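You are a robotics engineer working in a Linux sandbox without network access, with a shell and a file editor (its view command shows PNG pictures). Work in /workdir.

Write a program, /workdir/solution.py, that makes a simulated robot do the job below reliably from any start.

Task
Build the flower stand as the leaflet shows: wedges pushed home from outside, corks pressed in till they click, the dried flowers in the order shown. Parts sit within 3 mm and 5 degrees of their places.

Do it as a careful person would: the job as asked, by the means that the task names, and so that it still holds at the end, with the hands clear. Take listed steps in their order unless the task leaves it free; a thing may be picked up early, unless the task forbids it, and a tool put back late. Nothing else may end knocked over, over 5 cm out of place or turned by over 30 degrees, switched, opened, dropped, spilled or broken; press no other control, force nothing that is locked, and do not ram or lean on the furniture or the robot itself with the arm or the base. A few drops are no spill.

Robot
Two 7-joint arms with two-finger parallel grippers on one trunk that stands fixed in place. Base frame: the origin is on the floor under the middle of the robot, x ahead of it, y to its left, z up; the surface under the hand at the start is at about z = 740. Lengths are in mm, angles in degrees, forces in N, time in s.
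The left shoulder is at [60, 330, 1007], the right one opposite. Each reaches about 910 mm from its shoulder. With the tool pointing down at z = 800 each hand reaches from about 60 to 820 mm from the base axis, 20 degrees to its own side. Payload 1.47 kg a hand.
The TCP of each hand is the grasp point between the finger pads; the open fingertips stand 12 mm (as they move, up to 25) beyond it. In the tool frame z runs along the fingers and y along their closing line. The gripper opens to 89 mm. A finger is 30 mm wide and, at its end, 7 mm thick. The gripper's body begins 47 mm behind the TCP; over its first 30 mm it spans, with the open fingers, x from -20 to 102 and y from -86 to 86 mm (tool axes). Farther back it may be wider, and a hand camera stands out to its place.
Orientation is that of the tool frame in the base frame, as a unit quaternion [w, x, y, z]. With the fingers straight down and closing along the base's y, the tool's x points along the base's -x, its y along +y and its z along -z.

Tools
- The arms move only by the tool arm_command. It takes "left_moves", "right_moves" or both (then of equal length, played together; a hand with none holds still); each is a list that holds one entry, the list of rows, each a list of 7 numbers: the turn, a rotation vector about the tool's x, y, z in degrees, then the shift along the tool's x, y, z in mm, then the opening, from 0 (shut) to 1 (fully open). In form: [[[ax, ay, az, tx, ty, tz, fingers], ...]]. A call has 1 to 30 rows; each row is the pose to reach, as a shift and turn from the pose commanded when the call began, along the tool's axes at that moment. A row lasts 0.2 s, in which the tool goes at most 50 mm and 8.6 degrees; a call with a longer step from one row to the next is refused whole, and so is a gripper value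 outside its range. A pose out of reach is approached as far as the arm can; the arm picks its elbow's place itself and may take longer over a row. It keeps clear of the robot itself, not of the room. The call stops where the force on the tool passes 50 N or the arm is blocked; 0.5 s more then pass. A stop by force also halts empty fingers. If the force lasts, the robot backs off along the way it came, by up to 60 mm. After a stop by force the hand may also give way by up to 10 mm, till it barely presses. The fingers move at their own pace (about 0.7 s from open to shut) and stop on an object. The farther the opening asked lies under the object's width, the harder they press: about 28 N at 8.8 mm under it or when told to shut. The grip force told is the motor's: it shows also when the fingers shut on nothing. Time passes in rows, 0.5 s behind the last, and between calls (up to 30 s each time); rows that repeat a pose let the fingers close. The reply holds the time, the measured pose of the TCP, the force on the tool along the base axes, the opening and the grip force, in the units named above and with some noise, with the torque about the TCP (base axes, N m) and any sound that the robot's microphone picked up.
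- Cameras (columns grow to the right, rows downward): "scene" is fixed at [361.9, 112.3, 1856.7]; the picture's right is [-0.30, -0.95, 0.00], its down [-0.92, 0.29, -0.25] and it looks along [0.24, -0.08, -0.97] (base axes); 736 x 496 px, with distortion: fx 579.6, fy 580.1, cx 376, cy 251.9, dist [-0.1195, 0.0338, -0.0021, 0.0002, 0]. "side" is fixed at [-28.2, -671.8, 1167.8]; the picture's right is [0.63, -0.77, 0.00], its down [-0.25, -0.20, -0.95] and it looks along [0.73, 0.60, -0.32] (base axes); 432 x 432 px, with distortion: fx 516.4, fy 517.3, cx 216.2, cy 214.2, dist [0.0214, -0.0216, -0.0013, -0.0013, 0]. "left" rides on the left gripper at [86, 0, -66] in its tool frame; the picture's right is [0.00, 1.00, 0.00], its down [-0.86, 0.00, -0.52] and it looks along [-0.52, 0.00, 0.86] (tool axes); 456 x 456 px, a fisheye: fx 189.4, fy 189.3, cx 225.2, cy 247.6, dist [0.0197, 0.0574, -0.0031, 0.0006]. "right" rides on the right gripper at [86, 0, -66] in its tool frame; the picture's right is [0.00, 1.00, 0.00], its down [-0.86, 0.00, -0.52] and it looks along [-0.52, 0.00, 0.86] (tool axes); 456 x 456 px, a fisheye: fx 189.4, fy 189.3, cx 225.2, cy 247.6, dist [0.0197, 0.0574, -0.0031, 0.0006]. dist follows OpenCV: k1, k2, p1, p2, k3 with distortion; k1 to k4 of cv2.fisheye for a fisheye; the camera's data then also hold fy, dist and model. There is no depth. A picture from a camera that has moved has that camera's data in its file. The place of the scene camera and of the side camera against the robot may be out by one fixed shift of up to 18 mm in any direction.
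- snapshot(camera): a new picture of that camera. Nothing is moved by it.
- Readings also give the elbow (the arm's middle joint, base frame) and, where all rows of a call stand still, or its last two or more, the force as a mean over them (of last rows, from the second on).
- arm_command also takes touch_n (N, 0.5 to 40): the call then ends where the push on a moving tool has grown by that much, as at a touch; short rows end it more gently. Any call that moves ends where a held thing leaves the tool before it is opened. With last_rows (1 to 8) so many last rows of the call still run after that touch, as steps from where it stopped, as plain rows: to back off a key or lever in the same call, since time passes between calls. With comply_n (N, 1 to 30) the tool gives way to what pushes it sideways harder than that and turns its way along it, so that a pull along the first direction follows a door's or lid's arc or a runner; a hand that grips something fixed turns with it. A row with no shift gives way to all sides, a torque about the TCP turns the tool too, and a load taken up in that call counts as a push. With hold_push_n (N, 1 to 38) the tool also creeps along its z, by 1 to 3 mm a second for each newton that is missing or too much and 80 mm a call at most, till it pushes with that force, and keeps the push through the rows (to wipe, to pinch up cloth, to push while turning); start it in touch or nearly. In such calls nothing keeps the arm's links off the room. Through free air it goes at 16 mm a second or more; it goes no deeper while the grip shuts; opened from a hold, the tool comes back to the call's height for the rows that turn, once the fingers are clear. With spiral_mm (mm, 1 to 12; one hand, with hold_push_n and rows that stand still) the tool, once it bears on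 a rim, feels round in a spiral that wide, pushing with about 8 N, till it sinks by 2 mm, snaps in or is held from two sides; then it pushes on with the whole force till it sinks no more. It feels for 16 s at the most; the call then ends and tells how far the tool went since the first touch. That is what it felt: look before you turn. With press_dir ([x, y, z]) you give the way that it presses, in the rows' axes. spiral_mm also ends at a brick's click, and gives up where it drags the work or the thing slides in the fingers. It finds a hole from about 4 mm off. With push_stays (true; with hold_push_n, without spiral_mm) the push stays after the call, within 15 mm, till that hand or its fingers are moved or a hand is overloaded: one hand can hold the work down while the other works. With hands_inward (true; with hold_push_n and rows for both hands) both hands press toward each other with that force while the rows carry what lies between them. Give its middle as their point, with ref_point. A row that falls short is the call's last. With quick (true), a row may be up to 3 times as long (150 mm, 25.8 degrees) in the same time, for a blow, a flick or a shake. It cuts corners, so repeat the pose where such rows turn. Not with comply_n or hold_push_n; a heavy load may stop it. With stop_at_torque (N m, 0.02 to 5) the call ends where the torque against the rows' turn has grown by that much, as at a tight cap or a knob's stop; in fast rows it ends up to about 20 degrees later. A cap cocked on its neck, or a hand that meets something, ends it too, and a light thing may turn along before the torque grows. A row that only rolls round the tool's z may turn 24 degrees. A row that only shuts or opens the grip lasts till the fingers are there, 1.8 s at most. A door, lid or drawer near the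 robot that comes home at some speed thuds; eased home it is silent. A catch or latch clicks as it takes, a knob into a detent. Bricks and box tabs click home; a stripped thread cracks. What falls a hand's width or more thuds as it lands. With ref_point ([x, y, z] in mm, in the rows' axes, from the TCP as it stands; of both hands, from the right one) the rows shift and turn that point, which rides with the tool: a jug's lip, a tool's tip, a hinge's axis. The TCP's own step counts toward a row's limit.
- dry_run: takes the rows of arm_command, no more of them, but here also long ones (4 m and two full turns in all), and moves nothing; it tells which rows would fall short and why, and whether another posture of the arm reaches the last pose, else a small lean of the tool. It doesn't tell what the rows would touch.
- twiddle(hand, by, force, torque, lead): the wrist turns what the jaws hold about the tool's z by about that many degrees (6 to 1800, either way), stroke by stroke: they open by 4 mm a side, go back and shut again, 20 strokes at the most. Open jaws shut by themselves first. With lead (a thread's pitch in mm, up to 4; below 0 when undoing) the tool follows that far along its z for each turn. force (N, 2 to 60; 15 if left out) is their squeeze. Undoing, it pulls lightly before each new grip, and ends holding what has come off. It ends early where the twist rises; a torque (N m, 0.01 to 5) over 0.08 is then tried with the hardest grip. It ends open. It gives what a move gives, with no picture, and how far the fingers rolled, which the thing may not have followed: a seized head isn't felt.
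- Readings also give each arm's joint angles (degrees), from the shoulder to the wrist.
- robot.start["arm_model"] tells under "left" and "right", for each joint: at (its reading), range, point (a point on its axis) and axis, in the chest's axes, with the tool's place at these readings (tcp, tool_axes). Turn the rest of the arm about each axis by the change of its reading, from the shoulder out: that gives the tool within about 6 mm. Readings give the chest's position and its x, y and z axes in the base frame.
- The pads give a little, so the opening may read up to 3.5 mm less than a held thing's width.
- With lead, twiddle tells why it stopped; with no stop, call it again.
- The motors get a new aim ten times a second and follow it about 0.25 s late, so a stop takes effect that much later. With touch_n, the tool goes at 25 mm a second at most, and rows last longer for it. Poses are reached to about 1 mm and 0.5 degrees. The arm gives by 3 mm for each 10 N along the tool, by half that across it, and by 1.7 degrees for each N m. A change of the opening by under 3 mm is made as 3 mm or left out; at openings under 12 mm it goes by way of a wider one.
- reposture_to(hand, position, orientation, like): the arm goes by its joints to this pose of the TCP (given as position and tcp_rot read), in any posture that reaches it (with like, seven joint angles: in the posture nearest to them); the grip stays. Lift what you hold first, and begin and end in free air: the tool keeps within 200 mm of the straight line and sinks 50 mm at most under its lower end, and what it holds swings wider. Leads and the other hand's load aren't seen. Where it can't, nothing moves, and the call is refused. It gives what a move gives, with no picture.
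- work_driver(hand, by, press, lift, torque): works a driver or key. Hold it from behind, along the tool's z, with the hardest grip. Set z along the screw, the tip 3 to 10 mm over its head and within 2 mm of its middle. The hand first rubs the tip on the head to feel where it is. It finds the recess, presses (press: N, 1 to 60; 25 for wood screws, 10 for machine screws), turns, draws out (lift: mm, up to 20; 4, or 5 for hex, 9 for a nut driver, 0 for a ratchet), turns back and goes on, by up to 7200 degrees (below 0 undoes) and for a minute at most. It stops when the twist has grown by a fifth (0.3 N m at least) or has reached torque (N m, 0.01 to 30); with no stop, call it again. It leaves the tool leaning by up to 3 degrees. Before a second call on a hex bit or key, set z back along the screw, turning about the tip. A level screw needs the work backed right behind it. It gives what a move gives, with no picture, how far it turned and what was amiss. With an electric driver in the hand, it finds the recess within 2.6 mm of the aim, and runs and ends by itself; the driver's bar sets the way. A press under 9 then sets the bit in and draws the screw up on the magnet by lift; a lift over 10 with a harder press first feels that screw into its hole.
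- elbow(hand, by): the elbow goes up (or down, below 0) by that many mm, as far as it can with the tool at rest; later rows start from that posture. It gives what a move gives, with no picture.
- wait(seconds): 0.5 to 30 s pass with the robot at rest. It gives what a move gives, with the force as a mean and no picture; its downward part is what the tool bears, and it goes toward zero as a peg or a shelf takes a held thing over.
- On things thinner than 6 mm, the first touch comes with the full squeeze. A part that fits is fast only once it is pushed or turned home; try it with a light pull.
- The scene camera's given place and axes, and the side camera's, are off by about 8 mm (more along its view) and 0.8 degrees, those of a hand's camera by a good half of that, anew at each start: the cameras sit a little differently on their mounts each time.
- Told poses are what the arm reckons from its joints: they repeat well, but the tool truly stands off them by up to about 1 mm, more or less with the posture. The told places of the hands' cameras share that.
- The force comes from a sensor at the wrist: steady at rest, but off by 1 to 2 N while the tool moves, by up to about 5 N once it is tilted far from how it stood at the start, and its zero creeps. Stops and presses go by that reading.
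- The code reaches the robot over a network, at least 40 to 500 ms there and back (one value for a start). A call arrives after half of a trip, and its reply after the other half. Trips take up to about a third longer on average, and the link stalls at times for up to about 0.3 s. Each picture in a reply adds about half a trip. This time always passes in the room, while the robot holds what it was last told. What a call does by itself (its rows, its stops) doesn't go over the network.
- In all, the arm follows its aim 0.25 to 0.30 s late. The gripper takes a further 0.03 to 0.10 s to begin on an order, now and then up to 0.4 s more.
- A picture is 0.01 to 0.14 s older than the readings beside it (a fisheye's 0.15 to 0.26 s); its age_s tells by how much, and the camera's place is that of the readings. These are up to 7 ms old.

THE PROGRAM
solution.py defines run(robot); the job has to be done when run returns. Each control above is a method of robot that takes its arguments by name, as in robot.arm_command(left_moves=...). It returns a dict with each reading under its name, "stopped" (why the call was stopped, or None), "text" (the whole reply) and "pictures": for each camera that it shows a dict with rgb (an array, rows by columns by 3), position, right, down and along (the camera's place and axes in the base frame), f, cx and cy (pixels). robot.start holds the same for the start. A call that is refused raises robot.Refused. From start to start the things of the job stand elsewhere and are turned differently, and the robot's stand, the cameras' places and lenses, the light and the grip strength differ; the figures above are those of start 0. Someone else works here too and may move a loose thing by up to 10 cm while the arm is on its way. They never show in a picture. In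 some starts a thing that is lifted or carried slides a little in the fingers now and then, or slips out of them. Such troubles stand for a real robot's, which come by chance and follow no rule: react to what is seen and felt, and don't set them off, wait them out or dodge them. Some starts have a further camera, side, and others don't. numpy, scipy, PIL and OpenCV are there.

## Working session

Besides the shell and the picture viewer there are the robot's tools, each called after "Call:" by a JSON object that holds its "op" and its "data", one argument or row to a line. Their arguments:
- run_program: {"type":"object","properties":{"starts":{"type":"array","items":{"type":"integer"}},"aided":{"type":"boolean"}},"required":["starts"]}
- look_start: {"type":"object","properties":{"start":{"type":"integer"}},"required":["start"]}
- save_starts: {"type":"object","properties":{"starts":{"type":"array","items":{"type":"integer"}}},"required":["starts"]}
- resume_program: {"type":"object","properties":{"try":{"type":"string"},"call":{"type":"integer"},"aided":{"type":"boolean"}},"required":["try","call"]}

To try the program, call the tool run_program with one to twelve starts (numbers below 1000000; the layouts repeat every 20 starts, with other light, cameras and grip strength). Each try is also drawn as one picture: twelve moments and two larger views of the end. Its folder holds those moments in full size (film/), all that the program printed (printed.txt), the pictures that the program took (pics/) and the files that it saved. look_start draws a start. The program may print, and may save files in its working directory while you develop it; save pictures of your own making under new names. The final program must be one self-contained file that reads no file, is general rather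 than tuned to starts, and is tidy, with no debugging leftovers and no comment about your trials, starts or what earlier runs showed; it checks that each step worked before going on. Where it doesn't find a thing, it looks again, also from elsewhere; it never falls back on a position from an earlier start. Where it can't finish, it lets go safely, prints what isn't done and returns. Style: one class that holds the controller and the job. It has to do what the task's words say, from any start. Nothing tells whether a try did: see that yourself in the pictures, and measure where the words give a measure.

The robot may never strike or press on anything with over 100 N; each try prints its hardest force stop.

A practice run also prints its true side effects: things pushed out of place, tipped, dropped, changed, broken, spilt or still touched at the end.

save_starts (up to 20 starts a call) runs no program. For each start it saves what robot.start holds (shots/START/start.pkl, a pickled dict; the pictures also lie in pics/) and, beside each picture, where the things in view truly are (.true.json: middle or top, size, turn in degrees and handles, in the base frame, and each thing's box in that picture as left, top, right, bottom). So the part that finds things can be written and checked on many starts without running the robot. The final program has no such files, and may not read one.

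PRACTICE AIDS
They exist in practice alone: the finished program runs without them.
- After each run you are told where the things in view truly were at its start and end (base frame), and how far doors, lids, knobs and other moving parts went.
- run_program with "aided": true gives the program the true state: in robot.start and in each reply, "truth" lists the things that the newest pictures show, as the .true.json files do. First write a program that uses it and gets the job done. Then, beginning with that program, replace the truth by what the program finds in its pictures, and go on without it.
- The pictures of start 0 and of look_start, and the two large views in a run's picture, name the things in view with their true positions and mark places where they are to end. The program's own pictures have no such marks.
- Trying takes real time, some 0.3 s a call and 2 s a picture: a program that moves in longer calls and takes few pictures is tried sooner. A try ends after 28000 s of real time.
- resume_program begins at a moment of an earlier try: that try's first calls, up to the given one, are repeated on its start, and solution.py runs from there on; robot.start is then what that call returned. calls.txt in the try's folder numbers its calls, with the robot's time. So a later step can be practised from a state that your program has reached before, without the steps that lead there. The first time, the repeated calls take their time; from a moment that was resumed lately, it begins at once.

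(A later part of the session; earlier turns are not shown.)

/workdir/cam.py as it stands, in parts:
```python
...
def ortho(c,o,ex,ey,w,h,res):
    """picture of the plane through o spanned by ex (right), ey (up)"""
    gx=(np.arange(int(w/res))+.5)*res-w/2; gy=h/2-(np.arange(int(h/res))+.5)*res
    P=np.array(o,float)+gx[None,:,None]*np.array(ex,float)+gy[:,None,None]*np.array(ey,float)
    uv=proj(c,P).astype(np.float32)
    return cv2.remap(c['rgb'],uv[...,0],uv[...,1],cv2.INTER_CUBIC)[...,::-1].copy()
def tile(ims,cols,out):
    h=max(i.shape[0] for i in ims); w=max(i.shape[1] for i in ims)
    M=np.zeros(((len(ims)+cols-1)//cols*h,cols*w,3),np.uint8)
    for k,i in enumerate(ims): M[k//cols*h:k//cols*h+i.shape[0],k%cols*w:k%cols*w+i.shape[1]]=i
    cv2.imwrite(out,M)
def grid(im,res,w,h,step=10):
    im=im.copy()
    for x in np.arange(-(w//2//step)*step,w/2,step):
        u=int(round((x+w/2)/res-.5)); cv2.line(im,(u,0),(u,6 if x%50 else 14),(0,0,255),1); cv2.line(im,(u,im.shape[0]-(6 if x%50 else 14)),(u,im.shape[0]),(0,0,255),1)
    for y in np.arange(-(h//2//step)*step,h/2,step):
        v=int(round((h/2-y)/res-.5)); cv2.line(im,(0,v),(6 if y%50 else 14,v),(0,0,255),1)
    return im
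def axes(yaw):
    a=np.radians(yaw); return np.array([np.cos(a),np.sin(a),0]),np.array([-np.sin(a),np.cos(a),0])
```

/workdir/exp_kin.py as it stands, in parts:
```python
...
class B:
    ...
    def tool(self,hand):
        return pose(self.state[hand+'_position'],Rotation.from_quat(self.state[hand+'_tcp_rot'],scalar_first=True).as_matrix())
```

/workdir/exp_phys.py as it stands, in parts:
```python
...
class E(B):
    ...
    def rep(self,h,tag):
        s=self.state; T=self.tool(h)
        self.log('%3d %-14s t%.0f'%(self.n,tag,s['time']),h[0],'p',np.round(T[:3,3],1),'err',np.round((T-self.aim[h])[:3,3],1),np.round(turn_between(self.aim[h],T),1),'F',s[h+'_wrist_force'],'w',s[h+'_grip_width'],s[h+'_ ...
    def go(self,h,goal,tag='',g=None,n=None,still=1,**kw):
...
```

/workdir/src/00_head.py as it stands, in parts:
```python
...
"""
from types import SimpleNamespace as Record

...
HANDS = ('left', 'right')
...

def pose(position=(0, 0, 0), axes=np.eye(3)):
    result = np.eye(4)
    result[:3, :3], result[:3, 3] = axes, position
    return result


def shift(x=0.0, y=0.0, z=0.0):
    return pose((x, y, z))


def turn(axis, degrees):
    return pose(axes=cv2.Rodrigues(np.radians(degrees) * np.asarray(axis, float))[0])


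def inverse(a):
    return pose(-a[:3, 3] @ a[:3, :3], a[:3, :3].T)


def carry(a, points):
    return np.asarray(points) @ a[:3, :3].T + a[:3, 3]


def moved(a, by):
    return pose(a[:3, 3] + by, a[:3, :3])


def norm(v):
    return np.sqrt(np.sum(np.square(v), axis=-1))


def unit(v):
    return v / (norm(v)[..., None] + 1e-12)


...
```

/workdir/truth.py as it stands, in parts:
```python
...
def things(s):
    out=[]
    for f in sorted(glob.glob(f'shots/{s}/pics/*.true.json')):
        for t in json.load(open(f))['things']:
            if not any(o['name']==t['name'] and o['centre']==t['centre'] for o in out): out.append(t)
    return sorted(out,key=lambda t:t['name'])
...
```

```bash
cd /workdir; f(){ grep -v "^\[(" $1 | sed 's/the force on the tool changed by as much as was asked.*got/TOUCH/; s/the commanded pose is now the measured one//; s/(left hand)://; s/(right hand)://; s/  */ /g; s/the left tool went since the first touch/went/; s/the right tool went since the first touch/went/; s/err \[[^]]*\] \[[^]]*\]//' | cut -c1-190; }; f runs/007_start60/log.txt | grep -v "truth glass"; for s in 80 100; do echo == $s; f runs/007_start$s/log.txt | grep "cork push\|touch\|spiral\|sign push\|truth billy"; done; echo == 20;  f runs/007_start20/log.txt | sed -n '/rail at/,$p' | grep -v "wedge \[457\|pull\|back" | tail -n +7 | head -34; echo == 40;  f runs/007_start40/log.txt | grep "touch\|spiral\|wedge in\|pinch0"
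```

```text
 3 tube at t11 r p [ 528.8 -336. 844.4]  F [0.4, -0.2, 0.1] w 44.7 0.0 
 4 grip t13 r p [ 529. -336.2 844.8]  F [0.3, 0.0, 0.1] w 24.7 28.2 
 8 touch t22 r p [ 635.2 -298. 844.7]  F [0.3, -0.2, 0.4] w 24.7 28.0 TOUCH 
 9 grip t23 r p [ 635.2 -297.9 844.7]  F [0.3, -0.2, 0.1] w 41.6 0.0 
 16 cork at t32 r p [ 564.8 -241.8 779.6]  F [-0.2, 0.0, 0.2] w 46.3 0.0 
 18 grip t34 r p [ 565. -241.6 784.3]  F [-1.5, -0.4, 3.6] w 27.6 27.9 
 22 hover t39 r p [ 635.8 -298. 883.8]  F [-0.3, 0.0, -0.3] w 27.6 27.3 
 24 touch t42 r p [ 636.1 -297.6 866.8]  F [-0.1, -0.1, 0.1] w 27.6 27.4 TOUCH 
 26 held cork push8 t44 r p [ 636.9 -297.5 866.6]  F [-1.6, 0.0, 8.3] w 27.6 27.1 
 28 grip t46 r p [ 636. -297.8 865.2]  F [-0.1, 0.0, -0.1] w 46.0 0.1 
 31 grip t49 r p [ 635.7 -297.9 890.6]  F [-0.3, -0.2, 0.0] w 0.0 22.4 
 32 touch top t51 r p [ 635.6 -298.2 876.4]  F [0.0, 0.1, 0.6] w 0.0 22.2 TOUCH 
 33 cork push8 t53 r p [ 637.2 -298.1 876.2]  F [-0.7, -0.2, 8.1] w 0.0 22.3 
 34 cork push14 t55 r p [ 637.9 -298.1 876. ]  F [-2.4, -0.5, 13.6] w 0.0 22.1 
 35 cork push20 t56 r p [ 639.1 -298.3 875.7]  F [-2.7, -1.6, 19.1] w 0.0 22.0 
 36 cork push26 t58 r p [ 640.8 -298.8 875.1]  F [-3.3, -1.4, 25.7] w 0.0 21.3 
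 37 cork push32 t60 r p [ 642. -299.2 875.4]  F [-3.4, -2.3, 31.8] w 0.0 21.7 {'heard': 'snap'}
 38 cork push38 t62 r p [ 643.4 -299.2 875.3]  F [-5.1, -2.2, 38.4] w 0.0 22.4 
 45 stem at t72 r p [ 687.9 -183.9 843.8]  F [0.0, -0.4, 0.1] w 30.7 0.1 
 46 grip t73 r p [ 688.4 -183.8 843.9]  F [-0.1, 0.1, 0.1] w 2.9 25.0 
 truth billy button stem [700.0, -184.0, 935.0] -87.0 1 rel [-148.4 215.7 935. ]
 50 hover t77 r p [ 623.6 -298.1 959.2]  F [0.1, 0.6, 0.2] w 2.9 24.4 
 truth billy button stem [636.0, -299.0, 935.0] -87.0 1 rel [-96.7 336.7 935. ]
 52 down t81 r p [ 623. -297.8 885.6]  F [0.1, -0.1, -0.1] w 2.9 24.3 
 truth billy button stem [635.0, -299.0, 861.0] -87.0 1 rel [-95.7 336.8 861. ]
 54 grip t83 r p [ 623.1 -297.9 885.9]  F [-0.1, 0.1, 0.0] w 29.9 0.0 
 truth billy button stem [634.0, -298.0, 823.0] -101.0 6 rel [-94.6 335.9 823. ]
 59 sign at t94 r p [ 499.4 -269.6 788.5]  F [0.1, 0.2, -0.1] w 22.1 0.0 
 60 grip t95 r p [ 499.5 -269.7 788.8]  F [-0.1, 0.3, -0.1] w 3.9 25.6 
 63 hover t102 r p [578.8 83.4 806.7]  F [-0.1, 0.1, -0.1] w 3.9 25.8 
 truth slate sign [579.0, 83.0, 780.0] 174.0 0 rel [-1.00e-01 -3.72e+01 7.80e+02]
 65 touch t104 r p [579.1 83.9 802.7]  F [-0.4, 0.0, 0.3] w 3.9 25.8 TOUCH 
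 66 spiral t111 r p [574.1 84.4 792.4]  F [-0.1, 0.2, -0.1] w 3.9 25.9 it sank and bears again, or is held from two sides; {'went': [-5.9, 0.1, -10.0]}
 67 sign push10 t113 r p [575. 85.4 792.5]  F [-3.7, -2.4, 9.2] w 3.9 25.8 
 68 sign push20 t115 r p [575.3 85.6 792.5]  F [-7.0, -5.6, 20.6] w 3.9 25.6 
 69 pull t116 r p [572.9 84.1 792.6]  F [0.5, 0.5, 0.4] w 3.9 25.7 
 70 back t118 r p [573.1 84.4 792.5]  F [-1.6, -0.8, 4.3] w 3.9 26.0 
 71 grip t120 r p [573.1 84.3 792.4]  F [0.2, 0.1, 0.0] w 22.1 0.1 
 truth slate sign [574.0, 84.0, 767.0] 174.0 0 rel [ -0. -38.2 767. ]
== 80
 8 touch t22 r p [ 635. -297.8 844.7]  F [-0.4, -0.2, 0.1] w 24.9 27.8 TOUCH 
 24 touch t45 r p [ 635.3 -298.7 866.5]  F [0.0, -0.1, 0.5] w 27.6 28.0 TOUCH 
 26 held cork push8 t47 r p [ 636.4 -298.2 866.3]  F [-1.4, 0.1, 8.1] w 27.6 28.0 
 32 touch top t55 r p [ 635. -298.4 876.5]  F [0.0, -0.1, 0.9] w 0.0 22.3 TOUCH 
 33 cork push8 t57 r p [ 636.6 -298.6 876.2]  F [-1.1, -0.1, 8.4] w 0.0 22.5 
 34 cork push14 t59 r p [ 637.9 -298.3 876.1]  F [-1.6, -0.1, 14.5] w 0.0 21.6 
 35 cork push20 t60 r p [ 638.4 -298.8 875.8]  F [-2.2, -0.7, 19.6] w 0.0 21.8 
 36 cork push26 t62 r p [ 639.8 -298.8 875.6]  F [-3.1, -1.2, 25.8] w 0.0 21.9 
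 37 cork push32 t64 r p [ 641.5 -299.6 875. ]  F [-4.4, -1.9, 32.5] w 0.0 22.2 {'heard': 'snap'}
 38 cork push38 t66 r p [ 642.5 -299.4 875. ]  F [-4.9, -1.7, 37.5] w 0.0 22.0 
 truth billy button stem [700.0, -185.0, 935.0] -87.0 1 rel [-148.5 216.7 935. ]
 truth billy button stem [635.0, -299.0, 935.0] -87.0 1 rel [-95.7 336.8 935. ]
 truth billy button stem [635.0, -300.0, 862.0] -87.0 1 rel [-95.8 337.8 862. ]
 truth billy button stem [634.0, -298.0, 823.0] -83.0 4 rel [-94.6 335.9 823. ]
 65 touch t110 r p [579.1 84.4 802.3]  F [0.0, -0.1, 0.2] w 4.0 25.8 TOUCH 
 66 spiral t118 r p [574.3 84.4 792.3]  F [0.0, 0.4, -0.4] w 4.0 25.1 it sank and bears again, or is held from two sides; {'went': [-5.0, -0.2, -9.9]}
 67 sign push10 t120 r p [575.6 85.3 792.4]  F [-4.6, -2.7, 11.2] w 4.0 25.7 
 68 sign push20 t122 r p [576.1 85.6 792.3]  F [-7.7, -6.4, 21.3] w 4.0 26.1 
== 100
 8 touch t20 r p [ 635. -297.9 844.6]  F [0.2, 0.1, 0.2] w 24.8 28.4 TOUCH 
 24 touch t38 r p [ 636.3 -297.8 866.9]  F [-0.1, -0.1, 0.5] w 27.5 27.6 TOUCH 
 26 held cork push8 t40 r p [ 637.4 -298. 866.8]  F [-0.9, 0.0, 7.2] w 27.5 27.8 
 32 touch top t46 r p [ 636.5 -297.8 876.5]  F [0.2, 0.0, 0.8] w 0.0 22.7 TOUCH 
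 33 cork push8 t48 r p [ 637.7 -297.7 876.3]  F [-0.3, -0.3, 8.1] w 0.0 22.3 
 34 cork push14 t49 r p [ 639.5 -298.3 875.9]  F [-1.6, -1.1, 14.5] w 0.0 22.0 
 35 cork push20 t51 r p [ 640.3 -298.8 874.8]  F [-2.8, -1.1, 19.6] w 0.0 21.9 {'heard': 'snap'}
 36 cork push26 t52 r p [ 641.6 -299.4 874.6]  F [-3.1, -2.2, 26.3] w 0.0 22.6 
 37 cork push32 t54 r p [ 643.2 -299.9 874.9]  F [-3.9, -3.0, 32.8] w 0.0 21.6 
 38 cork push38 t56 r p [ 644.1 -300.1 874.7]  F [-4.5, -2.9, 37.7] w 0.0 21.8 
 truth billy button stem [698.0, -185.0, 935.0] -89.0 0 rel [-146.5 216.9 935. ]
 truth billy button stem [635.0, -299.0, 935.0] -89.0 0 rel [-95.7 336.8 935. ]
 truth billy button stem [635.0, -298.0, 862.0] -89.0 0 rel [-95.6 335.8 862. ]
 truth billy button stem [633.0, -298.0, 823.0] -86.0 5 rel [-93.6 336.1 823. ]
 65 touch t93 r p [580.1 83.7 792.3]  F [-0.2, -0.4, 0.2] w 4.1 26.2 TOUCH 
 66 sign push10 t95 r p [581.7 84.9 792.3]  F [-1.6, -1.6, 8.2] w 4.1 25.1 
 67 sign push20 t97 r p [581.9 85.1 792.3]  F [-7.6, -6.8, 21.2] w 4.1 25.9 
== 20
 42 dark rail push20 t90 l p [529.3 21.6 805.9]  F [-5.9, 5.0, 19.6] w 48.1 27.8 
 45 grip t94 l p [525.6 23. 803.7]  F [0.0, 0.2, -0.1] w 63.7 0.0 
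 truth dark rail [527.0, 23.0, 787.0] -91.0 0 rel [ -1.3 17. 787. ]
 50 rail at t101 l p [640.8 337. 780.1]  F [-0.2, 0.3, 0.0] w 63.7 0.0 
 51 grip t103 l p [640.9 337. 780.3]  F [-0.5, 0.3, -0.1] w 48.1 28.1 
 54 hover t108 l p [527.5 21.8 882. ]  F [-0.2, 0.2, 0.0] w 0.0 23.3 
 truth pale rail [644.0, 337.0, 761.0] -19.0 0 rel [-317.3 128.5 761. ]
 56 touch t111 l p [528.2 21.5 841.1]  F [-0.2, 0.2, 0.1] w 0.0 22.4 
 57 pale rail push20 t112 l p [528.7 21.5 816.1]  F [-2.0, 1.5, 7.3] w 0.0 21.5 
 60 grip t117 l p [527.7 21.9 815.5]  F [-0.3, 0.2, -0.1] w 63.9 0.2 
 truth pale rail [644.0, 337.0, 761.0] -19.0 0 rel [-317.3 128.5 761. ]
 66 wedge at t128 r p [ 500. -164.9 782.4]  F [-0.1, -0.2, 0.3] w 22.1 0.1 
 67 grip t130 r p [ 499.8 -165. 781.9]  F [0.0, -0.1, 0.0] w 6.4 27.2 
 70 wedge hover t137 r p [ 525.5 -136.1 865.1]  F [-0.1, 0.0, 0.1] w 6.0 26.9 
 truth wedge [526.0, -113.0, 842.0] -91.0 0 rel [134.7 18.4 842. ]
 73 wedge in t140 r p [ 524.9 -126.6 865.1]  F [-0.2, -0.3, 0.1] w 6.0 27.2 
 74 wedge in t141 r p [ 525. -116.3 865. ]  F [0.2, -0.4, -0.2] w 6.0 27.9 
 75 wedge in t143 r p [ 525.4 -106.1 864.6]  F [-0.2, -0.5, -0.1] w 6.0 27.7 
 truth wedge [526.0, -83.0, 841.0] -91.0 0 rel [104.7 17.8 841. ]
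 77 grip t144 r p [ 525.5 -106.2 864.7]  F [-0.2, -0.5, 0.0] w 22.1 0.1 
 81 pinch at t151 r p [526. -94.4 866.4]  F [0.3, -0.2, 0.1] w 62.1 0.1 
 82 pinch36 t152 r p [525.9 -94.4 866.6]  F [0.3, -0.3, 0.4] w 36.1 0.4 
 83 pinch30 t153 r p [526.2 -94.3 867.6]  F [0.0, -0.4, 2.5] w 30.8 1.8 
 84 pinch0 t159 r p [526.4 -95.1 868.1]  F [-0.2, -1.5, 3.5] w 29.7 28.3 
 85 grip t160 r p [525.5 -94.3 866. ]  F [0.1, -0.3, 0.2] w 49.7 0.0 
 truth wedge [526.0, -85.0, 840.0] -91.0 4 rel [106.7 17.9 840. ]
 90 wedge at t168 r p [ 461.6 -274.6 774.3]  F [0.2, -0.1, 0.2] w 22.8 0.0 
 91 grip t170 r p [ 461.6 -274.8 774.2]  F [0.2, -0.4, 0.0] w 6.0 27.3 
 94 wedge hover t176 r p [530.6 179.5 864.3]  F [0.3, -0.4, 0.1] w 6.0 27.4 
 truth wedge [526.0, -85.0, 840.0] -91.0 4 rel [106.7 17.9 840. ]
 truth wedge [530.0, 157.0, 841.0] 89.0 0 rel [-135.3 17.6 841. ]
 97 wedge in t179 r p [531. 169.6 865.6]  F [-0.1, -0.4, 0.1] w 6.0 27.5 
 98 wedge in t180 r p [530.6 159.7 865.4]  F [0.2, -0.2, 0.1] w 6.0 27.1 
 99 wedge in t181 r p [530.3 149.1 865. ]  F [0.0, 0.0, -0.3] w 6.0 26.7 
== 40
 9 post touch t16 l p [470.6 38.4 867. ]  F [0.0, -0.1, -0.3] w 16.0 27.6 TOUCH 
 10 spiral t29 l p [471.8 40.7 850.4]  F [0.0, 0.2, 0.2] w 16.0 27.6 it sank and bears again, or is held from two sides; {'went': [1.7, 1.9, -16.6]}
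 23 post touch t49 l p [534.3 121.9 866.7]  F [-0.3, 0.4, 0.6] w 16.0 28.0 TOUCH 
 24 spiral t55 l p [534.3 125.2 850.2]  F [-0.1, 0.1, -0.1] w 16.0 27.8 it sank and bears again, or is held from two sides; {'went': [-0.5, 3.5, -16.5]}
 42 touch t84 l p [528.3 22.9 806.6]  F [-0.3, 0.4, 0.8] w 48.0 28.0 TOUCH 
 57 touch t109 l p [528.8 22.1 844.8]  F [-0.4, 0.3, 0.3] w 48.0 28.0 TOUCH 
 74 wedge in t136 r p [ 527.2 -124.8 864.8]  F [-0.6, -0.2, 0.0] w 5.9 27.3 
 75 wedge in t138 r p [ 527.3 -115.5 865.5]  F [-0.4, -0.1, -0.3] w 5.9 26.7 
 76 wedge in t139 r p [ 527.1 -105.1 864.9]  F [-0.2, -0.2, -0.7] w 5.9 27.2 
 85 pinch0 t155 r p [526.5 -92.6 866.9]  F [-0.3, 1.7, -0.4] w 29.6 28.1 
 98 wedge in t174 r p [531.6 171.6 865.3]  F [0.1, 1.9, 0.0] w 5.9 27.0 
 99 wedge in t175 r p [531.5 161.1 865.3]  F [0.2, 2.4, -0.1] w 5.9 27.6 
100 wedge in t176 r p [531.9 150.9 865.2]  F [0.1, 1.4, -0.2] w 5.9 27.3 
109 pinch0 t188 r p [532.1 116.6 866.5]  F [0.5, -1.1, 0.7] w 16.4 27.7 
```

```bash
cd /workdir; cat > src/10_build.py <<'E'

# ---------------------------------------------------------------- shapes

def oblong(size_x, size_y, z, x=0.0, y=0.0):
    return np.array([[x + i * size_x / 2, y + j * size_y / 2, z]
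                     for i, j in ((-1, -1), (1, -1), (1, 1), (-1, 1))])


def circle(radius, z, x=0.0, y=0.0):
    angles = np.linspace(0, 2 * np.pi, 24, endpoint=False)
    return np.c_[x + radius * np.cos(angles), y + radius * np.sin(angles), np.full(24, z)]


def skin(rings):
    """The outer edges of the surface through the rings, each with the two faces that meet there.

    A row holds the start, the end, the faces' normals and the faces' middles.
    """
    a = np.array(rings, float)
    b = np.roll(a, -1, 1)
    normals = unit(np.cross(b[1:] - a[:-1], a[1:] - b[:-1]))
    middles = (a[1:] + b[1:] + a[:-1] + b[:-1]) / 4
    around = np.stack([a[1:-1], b[1:-1], normals[:-1], normals[1:], middles[:-1], middles[1:]], 2)
    along = np.stack([a[:-1], a[1:], np.roll(normals, 1, 1), normals, np.roll(middles, 1, 1), middles], 2)
    edges = np.concatenate([around.reshape(-1, 6, 3), along.reshape(-1, 6, 3)])
    return edges[dot(edges[:, 5] - edges[:, 4], edges[:, 2]) < -1e-3]


def scaled(ring, factor):
    return ring.mean(0) + factor * (ring - ring.mean(0))


def body(*rings):
    return skin([scaled(rings[0], 0.01), *rings, scaled(rings[-1], 0.01)])


def hole(ring, inward=-Z):
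    rim = skin([scaled(ring, 1.8), ring, ring + 10 * inward])
    return rim[np.abs(rim[:, 2] @ inward) > 0.9]


def block(size_x, size_y, bottom, top, x=0.0, y=0.0, round_off=False):
    """A box or an upright cylinder: its middle, its half sizes, and whether it is round."""
    return [x, y, (bottom + top) / 2, size_x / 2, size_y / 2, (top - bottom) / 2, round_off]


def rod(width, bottom, top):
    return block(width, width, bottom, top, round_off=True)


def block_body(solid):
    x, y, z, half_x, half_y, half_z, _ = solid
    return body(*[oblong(2 * half_x, 2 * half_y, z + side * half_z, x, y) for side in (-1, 1)])


def surface(solids, spacing):
    """Points all over the faces of the blocks."""
    clouds = []
    for solid in np.array(solids, float):
        half = solid[3:6]
        ticks = [np.linspace(-1, 1, int(np.ceil(2 * size / spacing)) + 1) for size in half]
        for k in range(3):
            face = np.stack(np.meshgrid(*ticks[:k], [-1, 1], *ticks[k + 1:]), -1).reshape(-1, 3)
            if solid[6]:
                face[:, :2] /= np.maximum(1, norm(face[:, :2]))[:, None]
            clouds.append(solid[:3] + face * half)
    return np.concatenate(clouds)


def shape(colour, edges, solids, spacing, **more):
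    """A thing's model: sample points on its edges for fitting, and blocks for hiding and touching."""
    edges = np.concatenate(edges)
    counts = np.maximum(1, np.round(norm(edges[:, 1] - edges[:, 0]) / spacing)).astype(int)
    shares = np.concatenate([(np.arange(count) + 0.5) / count for count in counts])[:, None]
    edges = np.repeat(edges, counts, 0)
    tangents = unit(edges[:, 1] - edges[:, 0])
    solids = np.array(solids, float)
    cloud = surface(solids, 2.0)
    middle = (cloud.min(0) + cloud.max(0)) / 2
    return Record(colour=colour, points=edges[:, 0] + shares * (edges[:, 1] - edges[:, 0]), tangents=tangents,
                  normals=edges[:, 2:4], widths=2 * norm(np.cross(edges[:, 4:] - edges[:, :1], tangents[:, None])),
                  smooth=dot(edges[:, 2], edges[:, 3]) > 0.85, solids=solids, cloud=cloud, middle=middle,
                  radius=norm(cloud - middle).max(), **more)


def first_hit(solids, origin, rays, margin):
    """How far each ray goes before it meets one of the blocks, grown by margin."""
    start = origin - solids[:, None, :3]
    half = np.maximum(solids[:, None, 3:6] + margin, 0.1)
    rays = np.where(np.abs(rays) < 1e-6, 1e-6, rays)
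    middle, span = -start / rays, half / np.abs(rays)
    enter, leave = (middle - span).max(-1), (middle + span).min(-1)
    rods = solids[:, 6] > 0
    if rods.any():
        flat = dot(rays[:, :2], rays[:, :2])
        nearest = -dot(start[rods, :, :2], rays[:, :2]) / flat
        room = nearest ** 2 + (half[rods, :, 0] ** 2 - dot(start[rods, :, :2], start[rods, :, :2])) / flat
        chord = np.sqrt(np.maximum(room, 0))
        enter[rods], leave[rods] = np.maximum(enter[rods], nearest - chord), np.minimum(leave[rods], nearest + chord)
    return np.where((enter < leave) & (enter > 0), enter, np.inf).min(0)
E
python3 - <<'E'
s=open('/workdir/src/00_head.py').read()
s=s.replace('''def norm(v):
    return np.sqrt(np.sum(np.square(v), axis=-1))
''','''def dot(a, b):
    return np.einsum('...i,...i->...', a, b)


def norm(v):
    return np.sqrt(dot(v, v))
''')
open('/workdir/src/00_head.py','w').write(s)
E
cat > tmp/v3.py <<'E'
import sys,pickle,numpy as np,cv2
sys.path.insert(0,'.')
from cam import *
shots,tr,st=pickle.load(open(f'runs/005_start12/shots.pkl','rb'))
t=[t for t in tr if t['name']=='pale rail'][0]; ex,ey=axes(t['yaw']); c=np.array(t['centre']); 
ims=[grid(ortho(shots[i][1],(c[0],c[1],748),ex,ey,300,300,0.6),.6,300,300) for i in (4,6)]
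sh=pickle.load(open('runs/007_start0/shots.pkl','rb'))
print([(i,s[0]) for i,s in enumerate(sh)])
for i in (3,4,5,6,7,9,10):
    ims.append(sh[i][1]['rgb'][...,::-1])
tile(ims,3,'tmp/a.png')
E
python3 tmp/v3.py
```

```text
[(0, 'left'), (1, 'left'), (2, 'left'), (3, 'left'), (4, 'left'), (5, 'left'), (6, 'left'), (7, 'left'), (8, 'right'), (9, 'right'), (10, 'right'), (11, 'right'), (12, 'right'), (13, 'right'), (14, 'right'), (15, 'right')]
```

View /workdir/tmp/a.png

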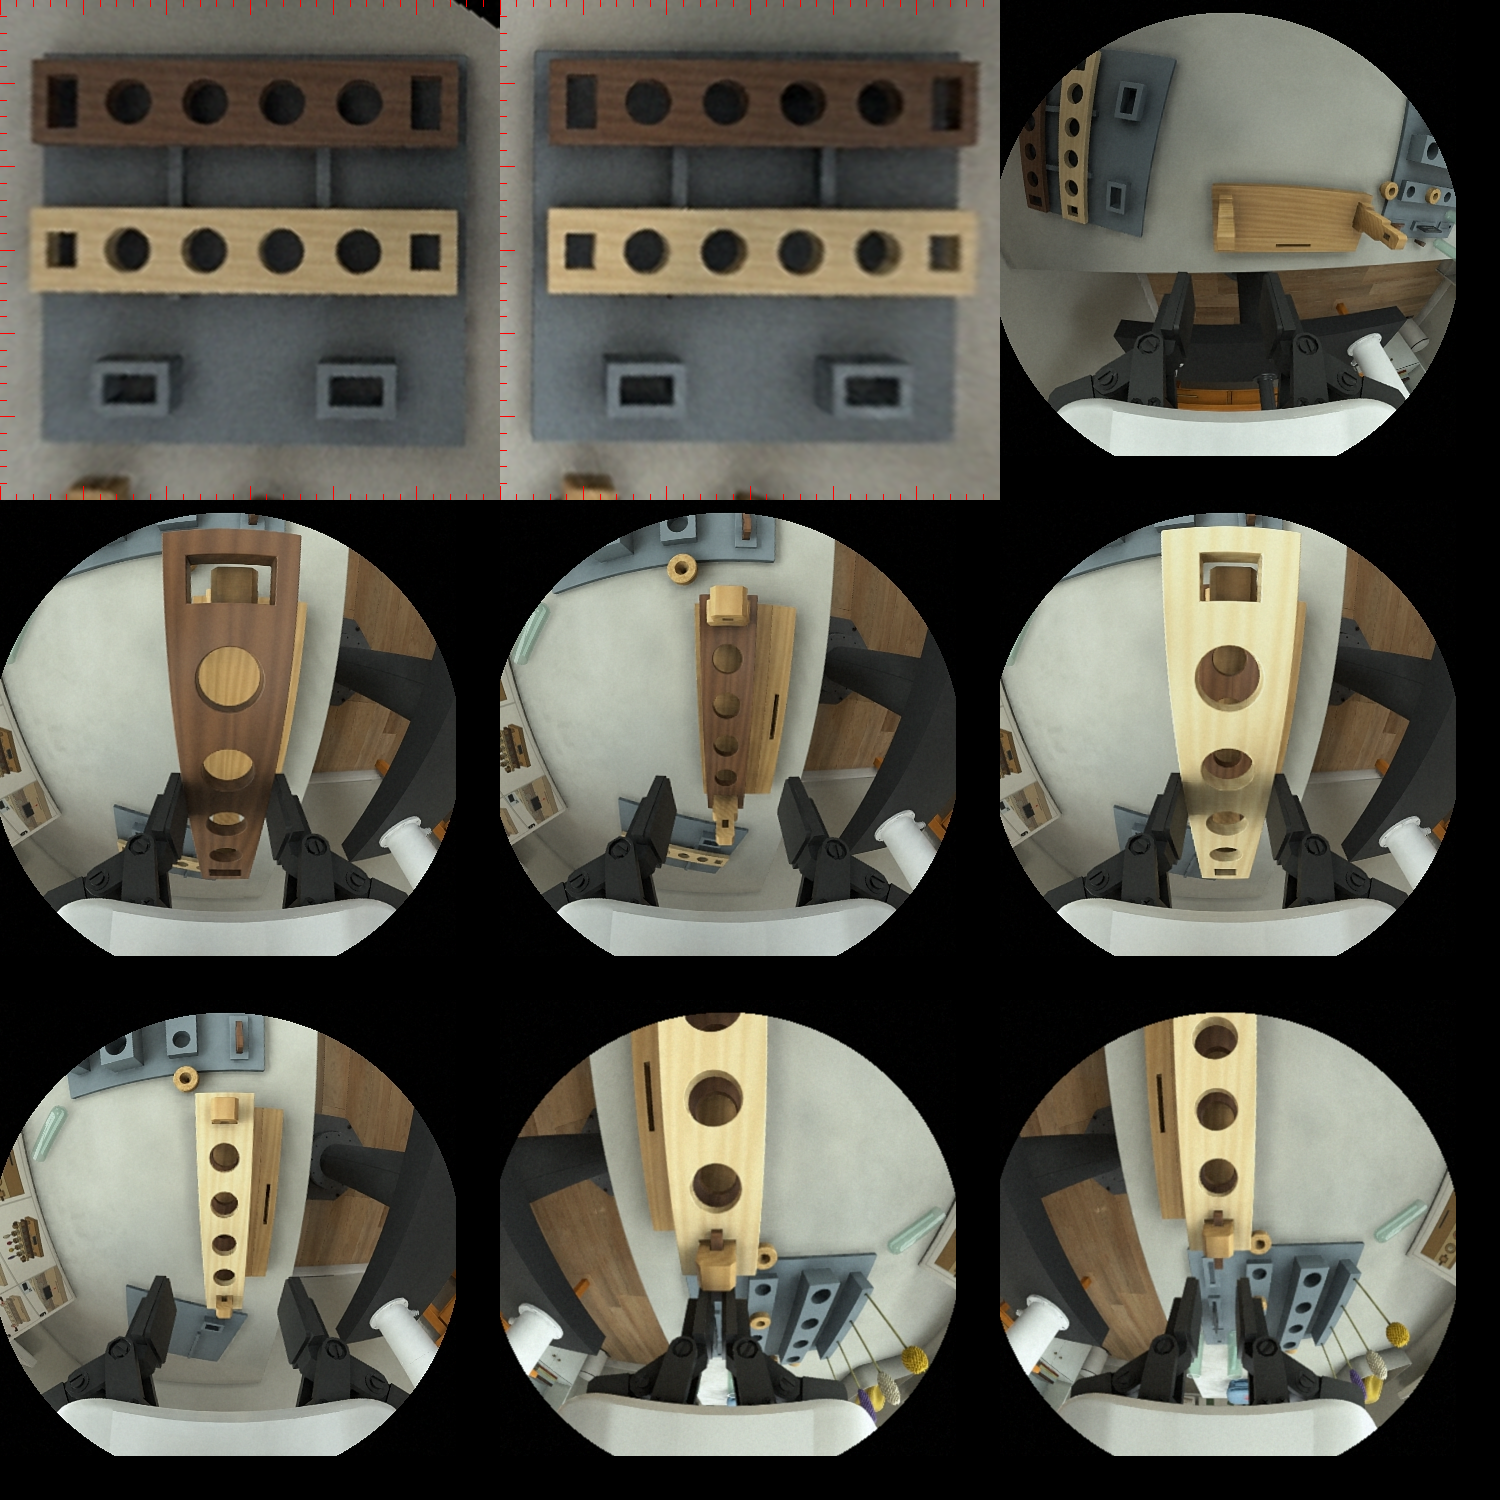

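```bash
cd /workdir; cat > src/40_see.py <<'E'

    # ------------------------------------------------------------ cameras

    def take_view(self, hand, picture):
        left, _, right = np.linalg.svd(np.c_[picture['right'], picture['down'], picture['along']])
        told = pose(picture['position'], left @ right)
        rgb = cv2.GaussianBlur(picture['rgb'].astype(np.float32), (0, 0), 0.6)
        gripper = Record(pose=self.tool(hand), shape=gripper_shape(round(self.state[hand + '_grip_width'])))
        return Record(hand=hand, told=told, pose=told @ self.mounts[hand], lens=picture, rgb=rgb, gripper=gripper,
                      shades=cv2.transform(rgb, SHADES) / np.percentile(rgb[60:280, 80:-80], 80), colours=None)

    @staticmethod
    def project(view, points):
        lens, local = view.lens, (points - view.pose[:3, 3]) @ view.pose[:3, :3]
        off_axis = np.hypot(local[..., 0], local[..., 1]) + 1e-9
        angle = np.minimum(np.arctan2(off_axis, local[..., 2]), 1.5)
        scale = angle * np.polyval([*lens['dist'][::-1], 1], angle * angle) / off_axis
        return np.stack([lens['f'] * scale * local[..., 0] + lens['cx'],
                         lens['fy'] * scale * local[..., 1] + lens['cy']], -1).astype(np.float32)

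    @staticmethod
    def in_picture(view, pixels):
        size = np.array(view.rgb.shape[1::-1])
        return ((norm(pixels - (view.lens['cx'], view.lens['cy'])) < 0.5 * size[0])
                & (pixels > 5).all(-1) & (pixels < size - 6).all(-1))

    @staticmethod
    def depth(eye, rays, things, margin):
        """How far each ray from the eye goes before it meets one of the things."""
        result = np.full(len(rays), np.inf)
        for thing in things:
            toward = carry(thing.pose, thing.shape.middle) - eye
            along = rays @ toward
            near = (dot(toward, toward) - along * np.abs(along) < (thing.shape.radius + 4) ** 2) | (
                norm(toward) < thing.shape.radius + 4)
            if near.any():
                result[near] = np.minimum(result[near], first_hit(
                    thing.shape.solids, carry(inverse(thing.pose), eye), rays[near] @ thing.pose[:3, :3], margin))
        return result

    # ------------------------------------------------------------ fitting models to pictures

    def visible_edges(self, view, thing, others):
        """The edge samples of the thing that the view should show, and how far each can be trusted."""
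        model, eye = thing.shape, view.pose[:3, 3]
        rays = model.points - carry(inverse(thing.pose), eye)
        distance = norm(rays)
        rays = rays / distance[:, None]
        facing = -dot(model.normals, rays[:, None])
        wide = model.widths * facing * (view.lens['f'] / distance)[:, None]
        outline = (facing[:, 0] > 0) != (facing[:, 1] > 0)
        crease = ~model.smooth & (wide.min(1) > 3.5)
        chosen = np.flatnonzero((outline | crease) & (np.abs(dot(rays, model.tangents)) < 0.95))
        chosen = chosen[self.in_picture(view, self.project(view, carry(thing.pose, model.points[chosen])))]
        world = rays[chosen] @ thing.pose[:3, :3].T
        free = np.minimum(self.depth(eye, world, [thing, *others], -0.7), self.depth(eye, world, [view.gripper], 2.0))
        chosen = chosen[free > distance[chosen]]
        trust = np.where(outline & ~model.smooth & (wide.max(1) < 3.5), 0.25, 1.0)
        return Record(view=view, thing=thing, chosen=chosen, outline=outline[chosen], trust=trust[chosen])

    def measure_edges(self, edges, reach, by_colour):
        """Finds how many pixels each edge sample lies from the edge in the picture, and how clear that is."""
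        view, model, place = edges.view, edges.thing.shape, edges.thing.pose
        points, tangents = carry(place, model.points[edges.chosen]), model.tangents[edges.chosen] @ place[:3, :3].T
        rays = points - view.pose[:3, 3]
        across = unit(np.cross(rays, tangents))
        across *= np.sign(dot(across, model.normals[edges.chosen].sum(1) @ place[:3, :3].T))[:, None]
        pixel = norm(rays)[:, None] / view.lens['f']
        at = self.project(view, points)
        step = self.project(view, points + pixel * across) - at
        aside = 1.3 * unit(self.project(view, points + pixel * tangents) - at)
        offsets = np.arange(-reach - 1.5, reach + 1.6, 0.5, dtype=np.float32)
        line = at[:, None] + offsets[:, None] * step[:, None]
        picture = self.colour_map(view, model.colour) if by_colour else view.shades
        strips = [cv2.remap(picture, line + side * aside[:, None], None, cv2.INTER_LINEAR) for side in (-1, 0, 1)]
        profile = sum(strips) / 3
        if by_colour:
            slope = np.maximum(profile[:, :-4] - profile[:, 4:], 0) * edges.outline[:, None] * 0.3
        else:
            slope = norm(profile[:, 4:] - profile[:, :-4])
        peaks = (slope[:, 1:-1] >= slope[:, :-2]) & (slope[:, 1:-1] > slope[:, 2:])
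        best = 1 + np.argmax(peaks * np.sqrt(slope[:, 1:-1]) * np.exp(-(offsets[3:-3] / reach) ** 2), 1)
        rows = np.arange(len(best))
        before, top, after = (slope[rows, best + k] for k in (-1, 0, 1))
        edges.offset = offsets[best + 2] + 0.25 * np.clip((after - before) / (2 * top - before - after + 1e-6), -1, 1)
        slant = 0 if by_colour else norm((strips[2] - strips[0])[rows, best + 2])
        edges.clear = peaks[rows, best - 1] * top ** 2 / (top ** 2 + 2 * slant ** 2 + 0.05 ** 2)
        edges.points, edges.across = points, across / pixel

    def fit(self, things, views, freedoms, stages, others=()):
        """Moves things and cameras, as far as the freedoms let them, till the models' edges lie on the pictures'.

        Returns the edge samples as last measured.
        """
        spread = np.concatenate([freedom.spread for freedom in freedoms])
        total, samples = np.zeros(len(spread)), []
        for number, (reach, by_colour) in enumerate(stages):
            if number % 2 == 0:
                samples = [self.visible_edges(view, thing, [other for other in (*things, *others) if other is not thing])
                           for view in views for thing in things]
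                samples = [edges for edges in samples if len(edges.chosen)]
            if not samples:
                break
            for edges in samples:
                self.measure_edges(edges, reach, by_colour)
            slopes = np.concatenate([np.concatenate([self.edge_slopes(edges, freedom) for freedom in freedoms], 1)
                                     for edges in samples])
            offsets = np.concatenate([edges.offset for edges in samples])
            weights = np.concatenate([edges.clear * edges.trust for edges in samples])
            change = np.zeros(len(spread))
            for scale in (reach, reach / 2, reach / 3, reach / 3):
                weighted = slopes.T * (weights / (1 + ((offsets - slopes @ change) / scale) ** 2) ** 2)
                change = np.linalg.solve(weighted @ slopes + np.diag(spread ** -2.0),
                                         weighted @ offsets - total / spread ** 2)
            total += change
            for edges, moves in zip(samples, np.split(slopes @ change, np.cumsum([len(e.chosen) for e in samples]))):
                edges.offset -= moves
            for freedom, twist in zip(freedoms, change.reshape(-1, 6)):
                motion = pose(twist[:3]) @ turn(twist[3:], 1)
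                freedom.motion = freedom.motion @ motion
                for member in freedom.members:
                    frame = member.pose if freedom.frame is None else freedom.frame
                    member.pose = frame @ motion @ inverse(frame) @ member.pose
                if freedom.frame is not None:
                    freedom.frame = moved(freedom.frame, freedom.frame[:3, :3] @ twist[:3])
        return samples

    @staticmethod
    def edge_slopes(edges, freedom):
        """How many pixels the edge samples move for each mm and degree of a freedom."""
        for member, sign in ((edges.thing, 1), (edges.view, -1)):
            if any(member is other for other in freedom.members):
                frame = member.pose if freedom.frame is None else freedom.frame
                across = sign * edges.across @ frame[:3, :3]
                return np.c_[across, np.radians(np.cross(carry(inverse(frame), edges.points), across))]
        return np.zeros((len(edges.chosen), 6))
E
cat > src/15_free.py <<'E'


def freedom(members, frame, shifts, turns):
    """A way for things or views to move together in a fit, with the spread to expect along the frame's axes."""
    return Record(members=members, frame=frame, motion=pose(), spread=np.r_[shifts * np.ones(3), turns * np.ones(3)])


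def fingertip(opening):
    """How far the fingertips stand beyond the TCP at this opening."""
    return np.sqrt(55 ** 2 - (opening / 2 - 9) ** 2) - 30


@lru_cache(maxsize=None)
def gripper_shape(opening):
    tip, half = fingertip(opening), opening / 2
    solids = [block(64, 106, -150, -47, x=7), block(34, 34, -80, -44, x=94), block(30, 44, -128, -82, x=-47)]
    for side in (-1, 1):
        solids += [block(32, 7, tip - 42, tip, y=side * (half + 3.5)),
                   block(16, 7, tip - 42, tip - 6, y=side * (half + 10.5)),
                   block(32, 22, tip - 54, tip - 36, y=side * (half + 12)),
                   block(32, 38, -50, tip - 52, y=side * (half + 19))]
    solids = np.array(solids, float)
    return Record(solids=solids, middle=np.array([15.0, 0, -60]), radius=125.0)
E
sed -i 's/^from types import/from functools import lru_cache\nfrom types import/' src/00_head.py
cat > dev.py <<'E'
import sys,pickle,time,glob,types,numpy as np,cv2
sys.path.insert(0,'/workdir')
from cam import tile,grid
def load(mods,meths,extra=''):
    src=''.join(open(f'/workdir/src/{m}.py').read() for m in mods)+extra+'\nclass D:\n    def tool(self,hand):\n        return pose(self.state[hand+"_position"],Rotation.from_quat(self.state[hand+"_tcp_rot"],scalar_first=True).as_matrix())\n'+''.join(open(f'/workdir/src/{m}.py').read() for m in meths)
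    open('/workdir/tmp/devmod.py','w').write(src); sys.path.insert(0,'/workdir/tmp'); import devmod; return devmod
def ortho(d,v,T,z,w,h,res):
    gx=(np.arange(int(w/res))+.5)*res-w/2; gy=h/2-(np.arange(int(h/res))+.5)*res
    P=T[:3,3]+gx[None,:,None]*T[:3,0]+gy[:,None,None]*T[:3,1]+z*T[:3,2]
    return cv2.remap(v.lens['rgb'],d.project(v,P),None,cv2.INTER_CUBIC)[...,::-1].copy()
def overlay(d,v,samples,scale=2,crop=None,size=None):
    im=v.lens['rgb'][...,::-1]; o=np.zeros(2)
    if crop is not None:
        c,r=crop; o=np.array(c)-r; scale=size/(2*r)
        M=np.array([[scale,0,-o[0]*scale],[0,scale,-o[1]*scale]]); im=cv2.warpAffine(im,M,(size,size),flags=cv2.INTER_CUBIC)
    else: im=cv2.warpAffine(im,np.array([[scale,0,0],[0,scale,0]],float),(int(456*scale),)*2,flags=cv2.INTER_CUBIC)
    for e in samples:
        if e.view is v:
            T=e.thing.pose; uv=(d.project(v,e.thing.shape.points[e.chosen]@T[:3,:3].T+T[:3,3])-o)*scale
            ok=(abs(e.offset)<0.8)&(e.clear>.3) if hasattr(e,'offset') else np.ones(len(uv),bool)
            for p,g in zip(uv,ok): cv2.circle(im,(int(p[0]*16),int(p[1]*16)),12,(0,255,0) if g else (0,0,255),-1,cv2.LINE_AA,4)
    return im
E
cat > tmp/geo.py <<'E'
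from dev import *
m=load(['00_head','10_build','15_free'],['40_see'],'\nSHADES=np.array([[.33,.34,.33],[1,-1,0],[-.5,-.5,1]],np.float32)\n')
globals().update({k:v for k,v in vars(m).items() if not k.startswith('_')})
P0=dict(pl=244,pw=100,ph=22,mx=17,my=31,mpx=104,mpy=18,sl=57.6,sw=5,sy=-38,hd=26.2,dx=17.4,dy=31,px=17.4,py=21.2,rw=48,
 Lx=260,Ly=240,skx=66,sky=-80,skw=46,skd=32,skh=24,spx=44,spw=8,
 Rx=260,Ry=240,cx=-35,cw=36,cl=204,ch=20,cd=20,tx=35,tw=42,tl=210,th=47,td=26,fx=100,fw=20,fl=190,fh=58,hw=20,hh=13,hsl=72,hwl=54,hy=82,hx=-100)
def shapes(p):
    p=Record(**p); S={}
    def boxes(c,sol,holes,sp): return shape(c,[block_body(b) for b in sol]+holes,sol,sp)
    S['plinth']=boxes('oak',[block(p.pl,p.pw,0,p.ph)],[hole(oblong(p.mx,p.my,p.ph,s*p.mpx,p.mpy)) for s in (-1,1)]+[hole(oblong(p.sl,p.sw,p.ph,0,p.sy))],4)
    for n,a,b in (('dark',p.dx,p.dy),('pale',p.px,p.py)):
        S[n]=boxes('oak',[block(244,p.rw,0,10)],[hole(oblong(a,b,10,s*104)) for s in (-1,1)]+[hole(circle(p.hd/2,10,x)) for x in (-66,-22,22,66)],4)
    S['L']=boxes('slate',[block(p.Lx,p.Ly,0,8)]+[block(p.skw,p.skd,8,p.skh,s*p.skx,p.sky) for s in (-1,1)]+[block(p.spw,140,8,16,s*p.spx,42.5) for s in (-1,1)],[],6)
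    ys=(-84,-28,28,84)
    S['R']=boxes('slate',[block(p.Rx,p.Ry,0,8),block(p.cw,p.cl,8,p.ch,p.cx),block(p.tw,p.tl,8,p.th,p.tx),block(p.fw,p.fl,8,p.fh,p.fx),block(p.hw,p.hsl,8,p.hh,p.hx)]+[block(p.hw,p.hwl,8,p.hh,p.hx,s*p.hy) for s in (-1,1)],[hole(circle(p.cd/2,p.ch,p.cx,y)) for y in ys]+[hole(circle(p.td/2,p.th,p.tx,y)) for y in ys],6)
    return S
def setup(s,S,mode=0):
    shots,tr,st=pickle.load(open(f'runs/005_start{s}/shots.pkl','rb'))
    d=D(); d.mounts={h:pose() for h in HANDS}; V=[]
    for c,pic,state in shots[:8]:
        d.state=state; V.append(d.take_view(c,pic))
        if mode:
            v=V[-1]; first=[u for u in V if u.hand==c][0]; v.pose=v.gripper.pose@inverse(first.gripper.pose)@first.told
    g=lambda n:[t for t in tr if t['name']==n][0]
    T=lambda n,z:pose([*g(n)['centre'][:2],z])@turn(Z,g(n)['yaw'])
    poses=dict(plinth=T('stand plinth',740),dark=T('dark rail',756),pale=T('pale rail',756),L=T('pale rail',740),R=T('slate sign',740)@turn(Z,90)@shift(100))
    th={n:Record(kind=n,shape=S[n],pose=poses[n]) for n in poses}
    return d,V,th,poses,tr
def bundle(d,V,th,stages,vs=(.4,.1)):
    F=[freedom([t],t.pose,[5,5,.05],[.02,.02,2]) for t in th.values()]+[freedom([v for v in V if v.hand==h],None,6,.7) for h in HANDS]+[freedom([v],None,*vs) for v in V]
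    return d.fit(list(th.values()),V,F,stages),F
STARTS=[0,1,3,5,7,9,12,14,15,16,17,18]
ST=[(r,False) for r in (9,7,5,4,3,2,2,1.5)]
if __name__=='__main__':
    S=shapes(P0)
    for s in STARTS:
        d,V,th,poses,tr=setup(s,S); t=time.time(); sm,F=bundle(d,V,th,ST)
        good={n:np.mean(np.concatenate([(abs(e.offset)<.8)&(e.clear>.3) for e in sm if e.thing is th[n]])).round(2) for n in th}
        print(s,'%.1fs'%(time.time()-t),*good.values(),[np.round(f.motion[:3,3],1) for f in F[5:7]],[np.round((th[n].pose-poses[n])[:2,3],1) for n in th])
        if s==0: tile([overlay(d,V[i],sm,1.6) for i in (0,4,1,5)],2,'tmp/a.png')
E
python3 -c "
import sys; sys.path.insert(0,'.'); exec(open('tmp/geo.py').read())" | sed 's/array//g; s/  */ /g'
```

```text
0 0.6s 0.94 0.92 0.89 0.77 0.4 [([-1.4, 1. , 9.6]), ([6.6, 3.2, 3.6])] [([1. , 0.8]), ([0.8, 1.3]), ([1.1, 0.7]), ([0.9, 0.9]), ([-0.7, -0.6])]
1 0.6s 0.93 0.91 0.87 0.69 0.43 [([ 6.1, -0.5, 3.6]), ([ 5.6, 3.2, -6.6])] [([-1.4, -1.2]), ([0.4, 0.3]), ([ 0.5, -0.2]), ([ 0.3, -0.2]), ([-3. , -0.3])]
3 0.6s 0.85 0.93 0.86 0.67 0.36 [([ 0.1, -1.4, 1.2]), ([ 0.5, 6.6, -1.1])] [([-0.9, -1.8]), ([ 1.7, -0.3]), ([ 0.9, -0.7]), ([ 0.5, -0.9]), ([-2.6, -1. ])]
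5 0.6s 0.87 0.93 0.87 0.7 0.41 [([-5.5, 2. , 2.3]), ([0.6, 5.4, 2.5])] [([-0.2, -1. ]), ([ 2.9, -0.2]), ([ 1.7, -0.7]), ([ 1.4, -0.7]), ([-2.8, -1. ])]
7 0.6s 0.94 0.98 0.94 0.83 0.57 [([ 3.9, -0.8, -10.5]), ([-2.8, 2.2, -3.5])] [([ 0.6, -0.7]), ([-0.7, -0.7]), ([-0.6, -1.5]), ([-0.6, -1.4]), ([ 0.2, -0.8])]
9 0.6s 0.91 0.95 0.91 0.74 0.48 [([ 5.1, 1.4, -0.1]), ([-1.5, 1.8, -7. ])] [([ 0.2, -1.1]), ([2.2, 0.2]), ([2.1, 0.1]), ([1.7, 0.2]), ([-1.8, -1.4])]
12 0.6s 0.86 0.93 0.98 0.81 0.47 [([ 2.1, 0.1, -5. ]), ([ 6.1, 2. , -4.6])] [([-0.1, -0.2]), ([-0.1, 0.4]), ([0.7, 0.6]), ([0.6, 0.8]), ([-1.1, -0.6])]
14 0.6s 0.73 0.93 0.85 0.71 0.28 [([ 1. , 1.2, -6.4]), ([-10.5, -0.9, -1.6])] [([-1.8, -1.3]), ([-0. , -0.5]), ([-0.4, -0.8]), ([-0.5, -0.8]), ([-3.9, -0.8])]
15 0.5s 0.9 0.96 0.86 0.7 0.43 [([ 1.9, -0.2, -2.1]), ([-5., 3., 10.])] [([-0.9, -0.4]), ([-0.3, 0.5]), ([-0.1, -0.5]), ([-0.4, -0.6]), ([-2.1, 0.7])]
16 0.5s 0.91 0.9 0.88 0.73 0.47 [([-0.8, -2.2, -2.5]), ([ 2.3, 4.5, -5.2])] [([0.8, 0.7]), ([0.2, 1.6]), ([-0.2, 1.1]), ([-0.5, 1.4]), ([1. , 0.7])]
17 0.5s 0.95 0.95 0.88 0.74 0.51 [([-0.7, -3.6, -4.6]), ([4.3, 5.5, 0.7])] [([ 0.4, -0.8]), ([ 1.9, -0.1]), ([ 1.5, -0.2]), ([ 1.3, -0.2]), ([-1.4, -1.2])]
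18 0.6s 0.91 0.98 0.93 0.78 0.51 [([ 1.1, -0.8, -7.3]), ([-0.7, 2.1, -0.1])] [([0.2, 0.7]), ([-1.4, 0.7]), ([-1. , 0.8]), ([-1. , 0.8]), ([0.6, 0.8])]
```

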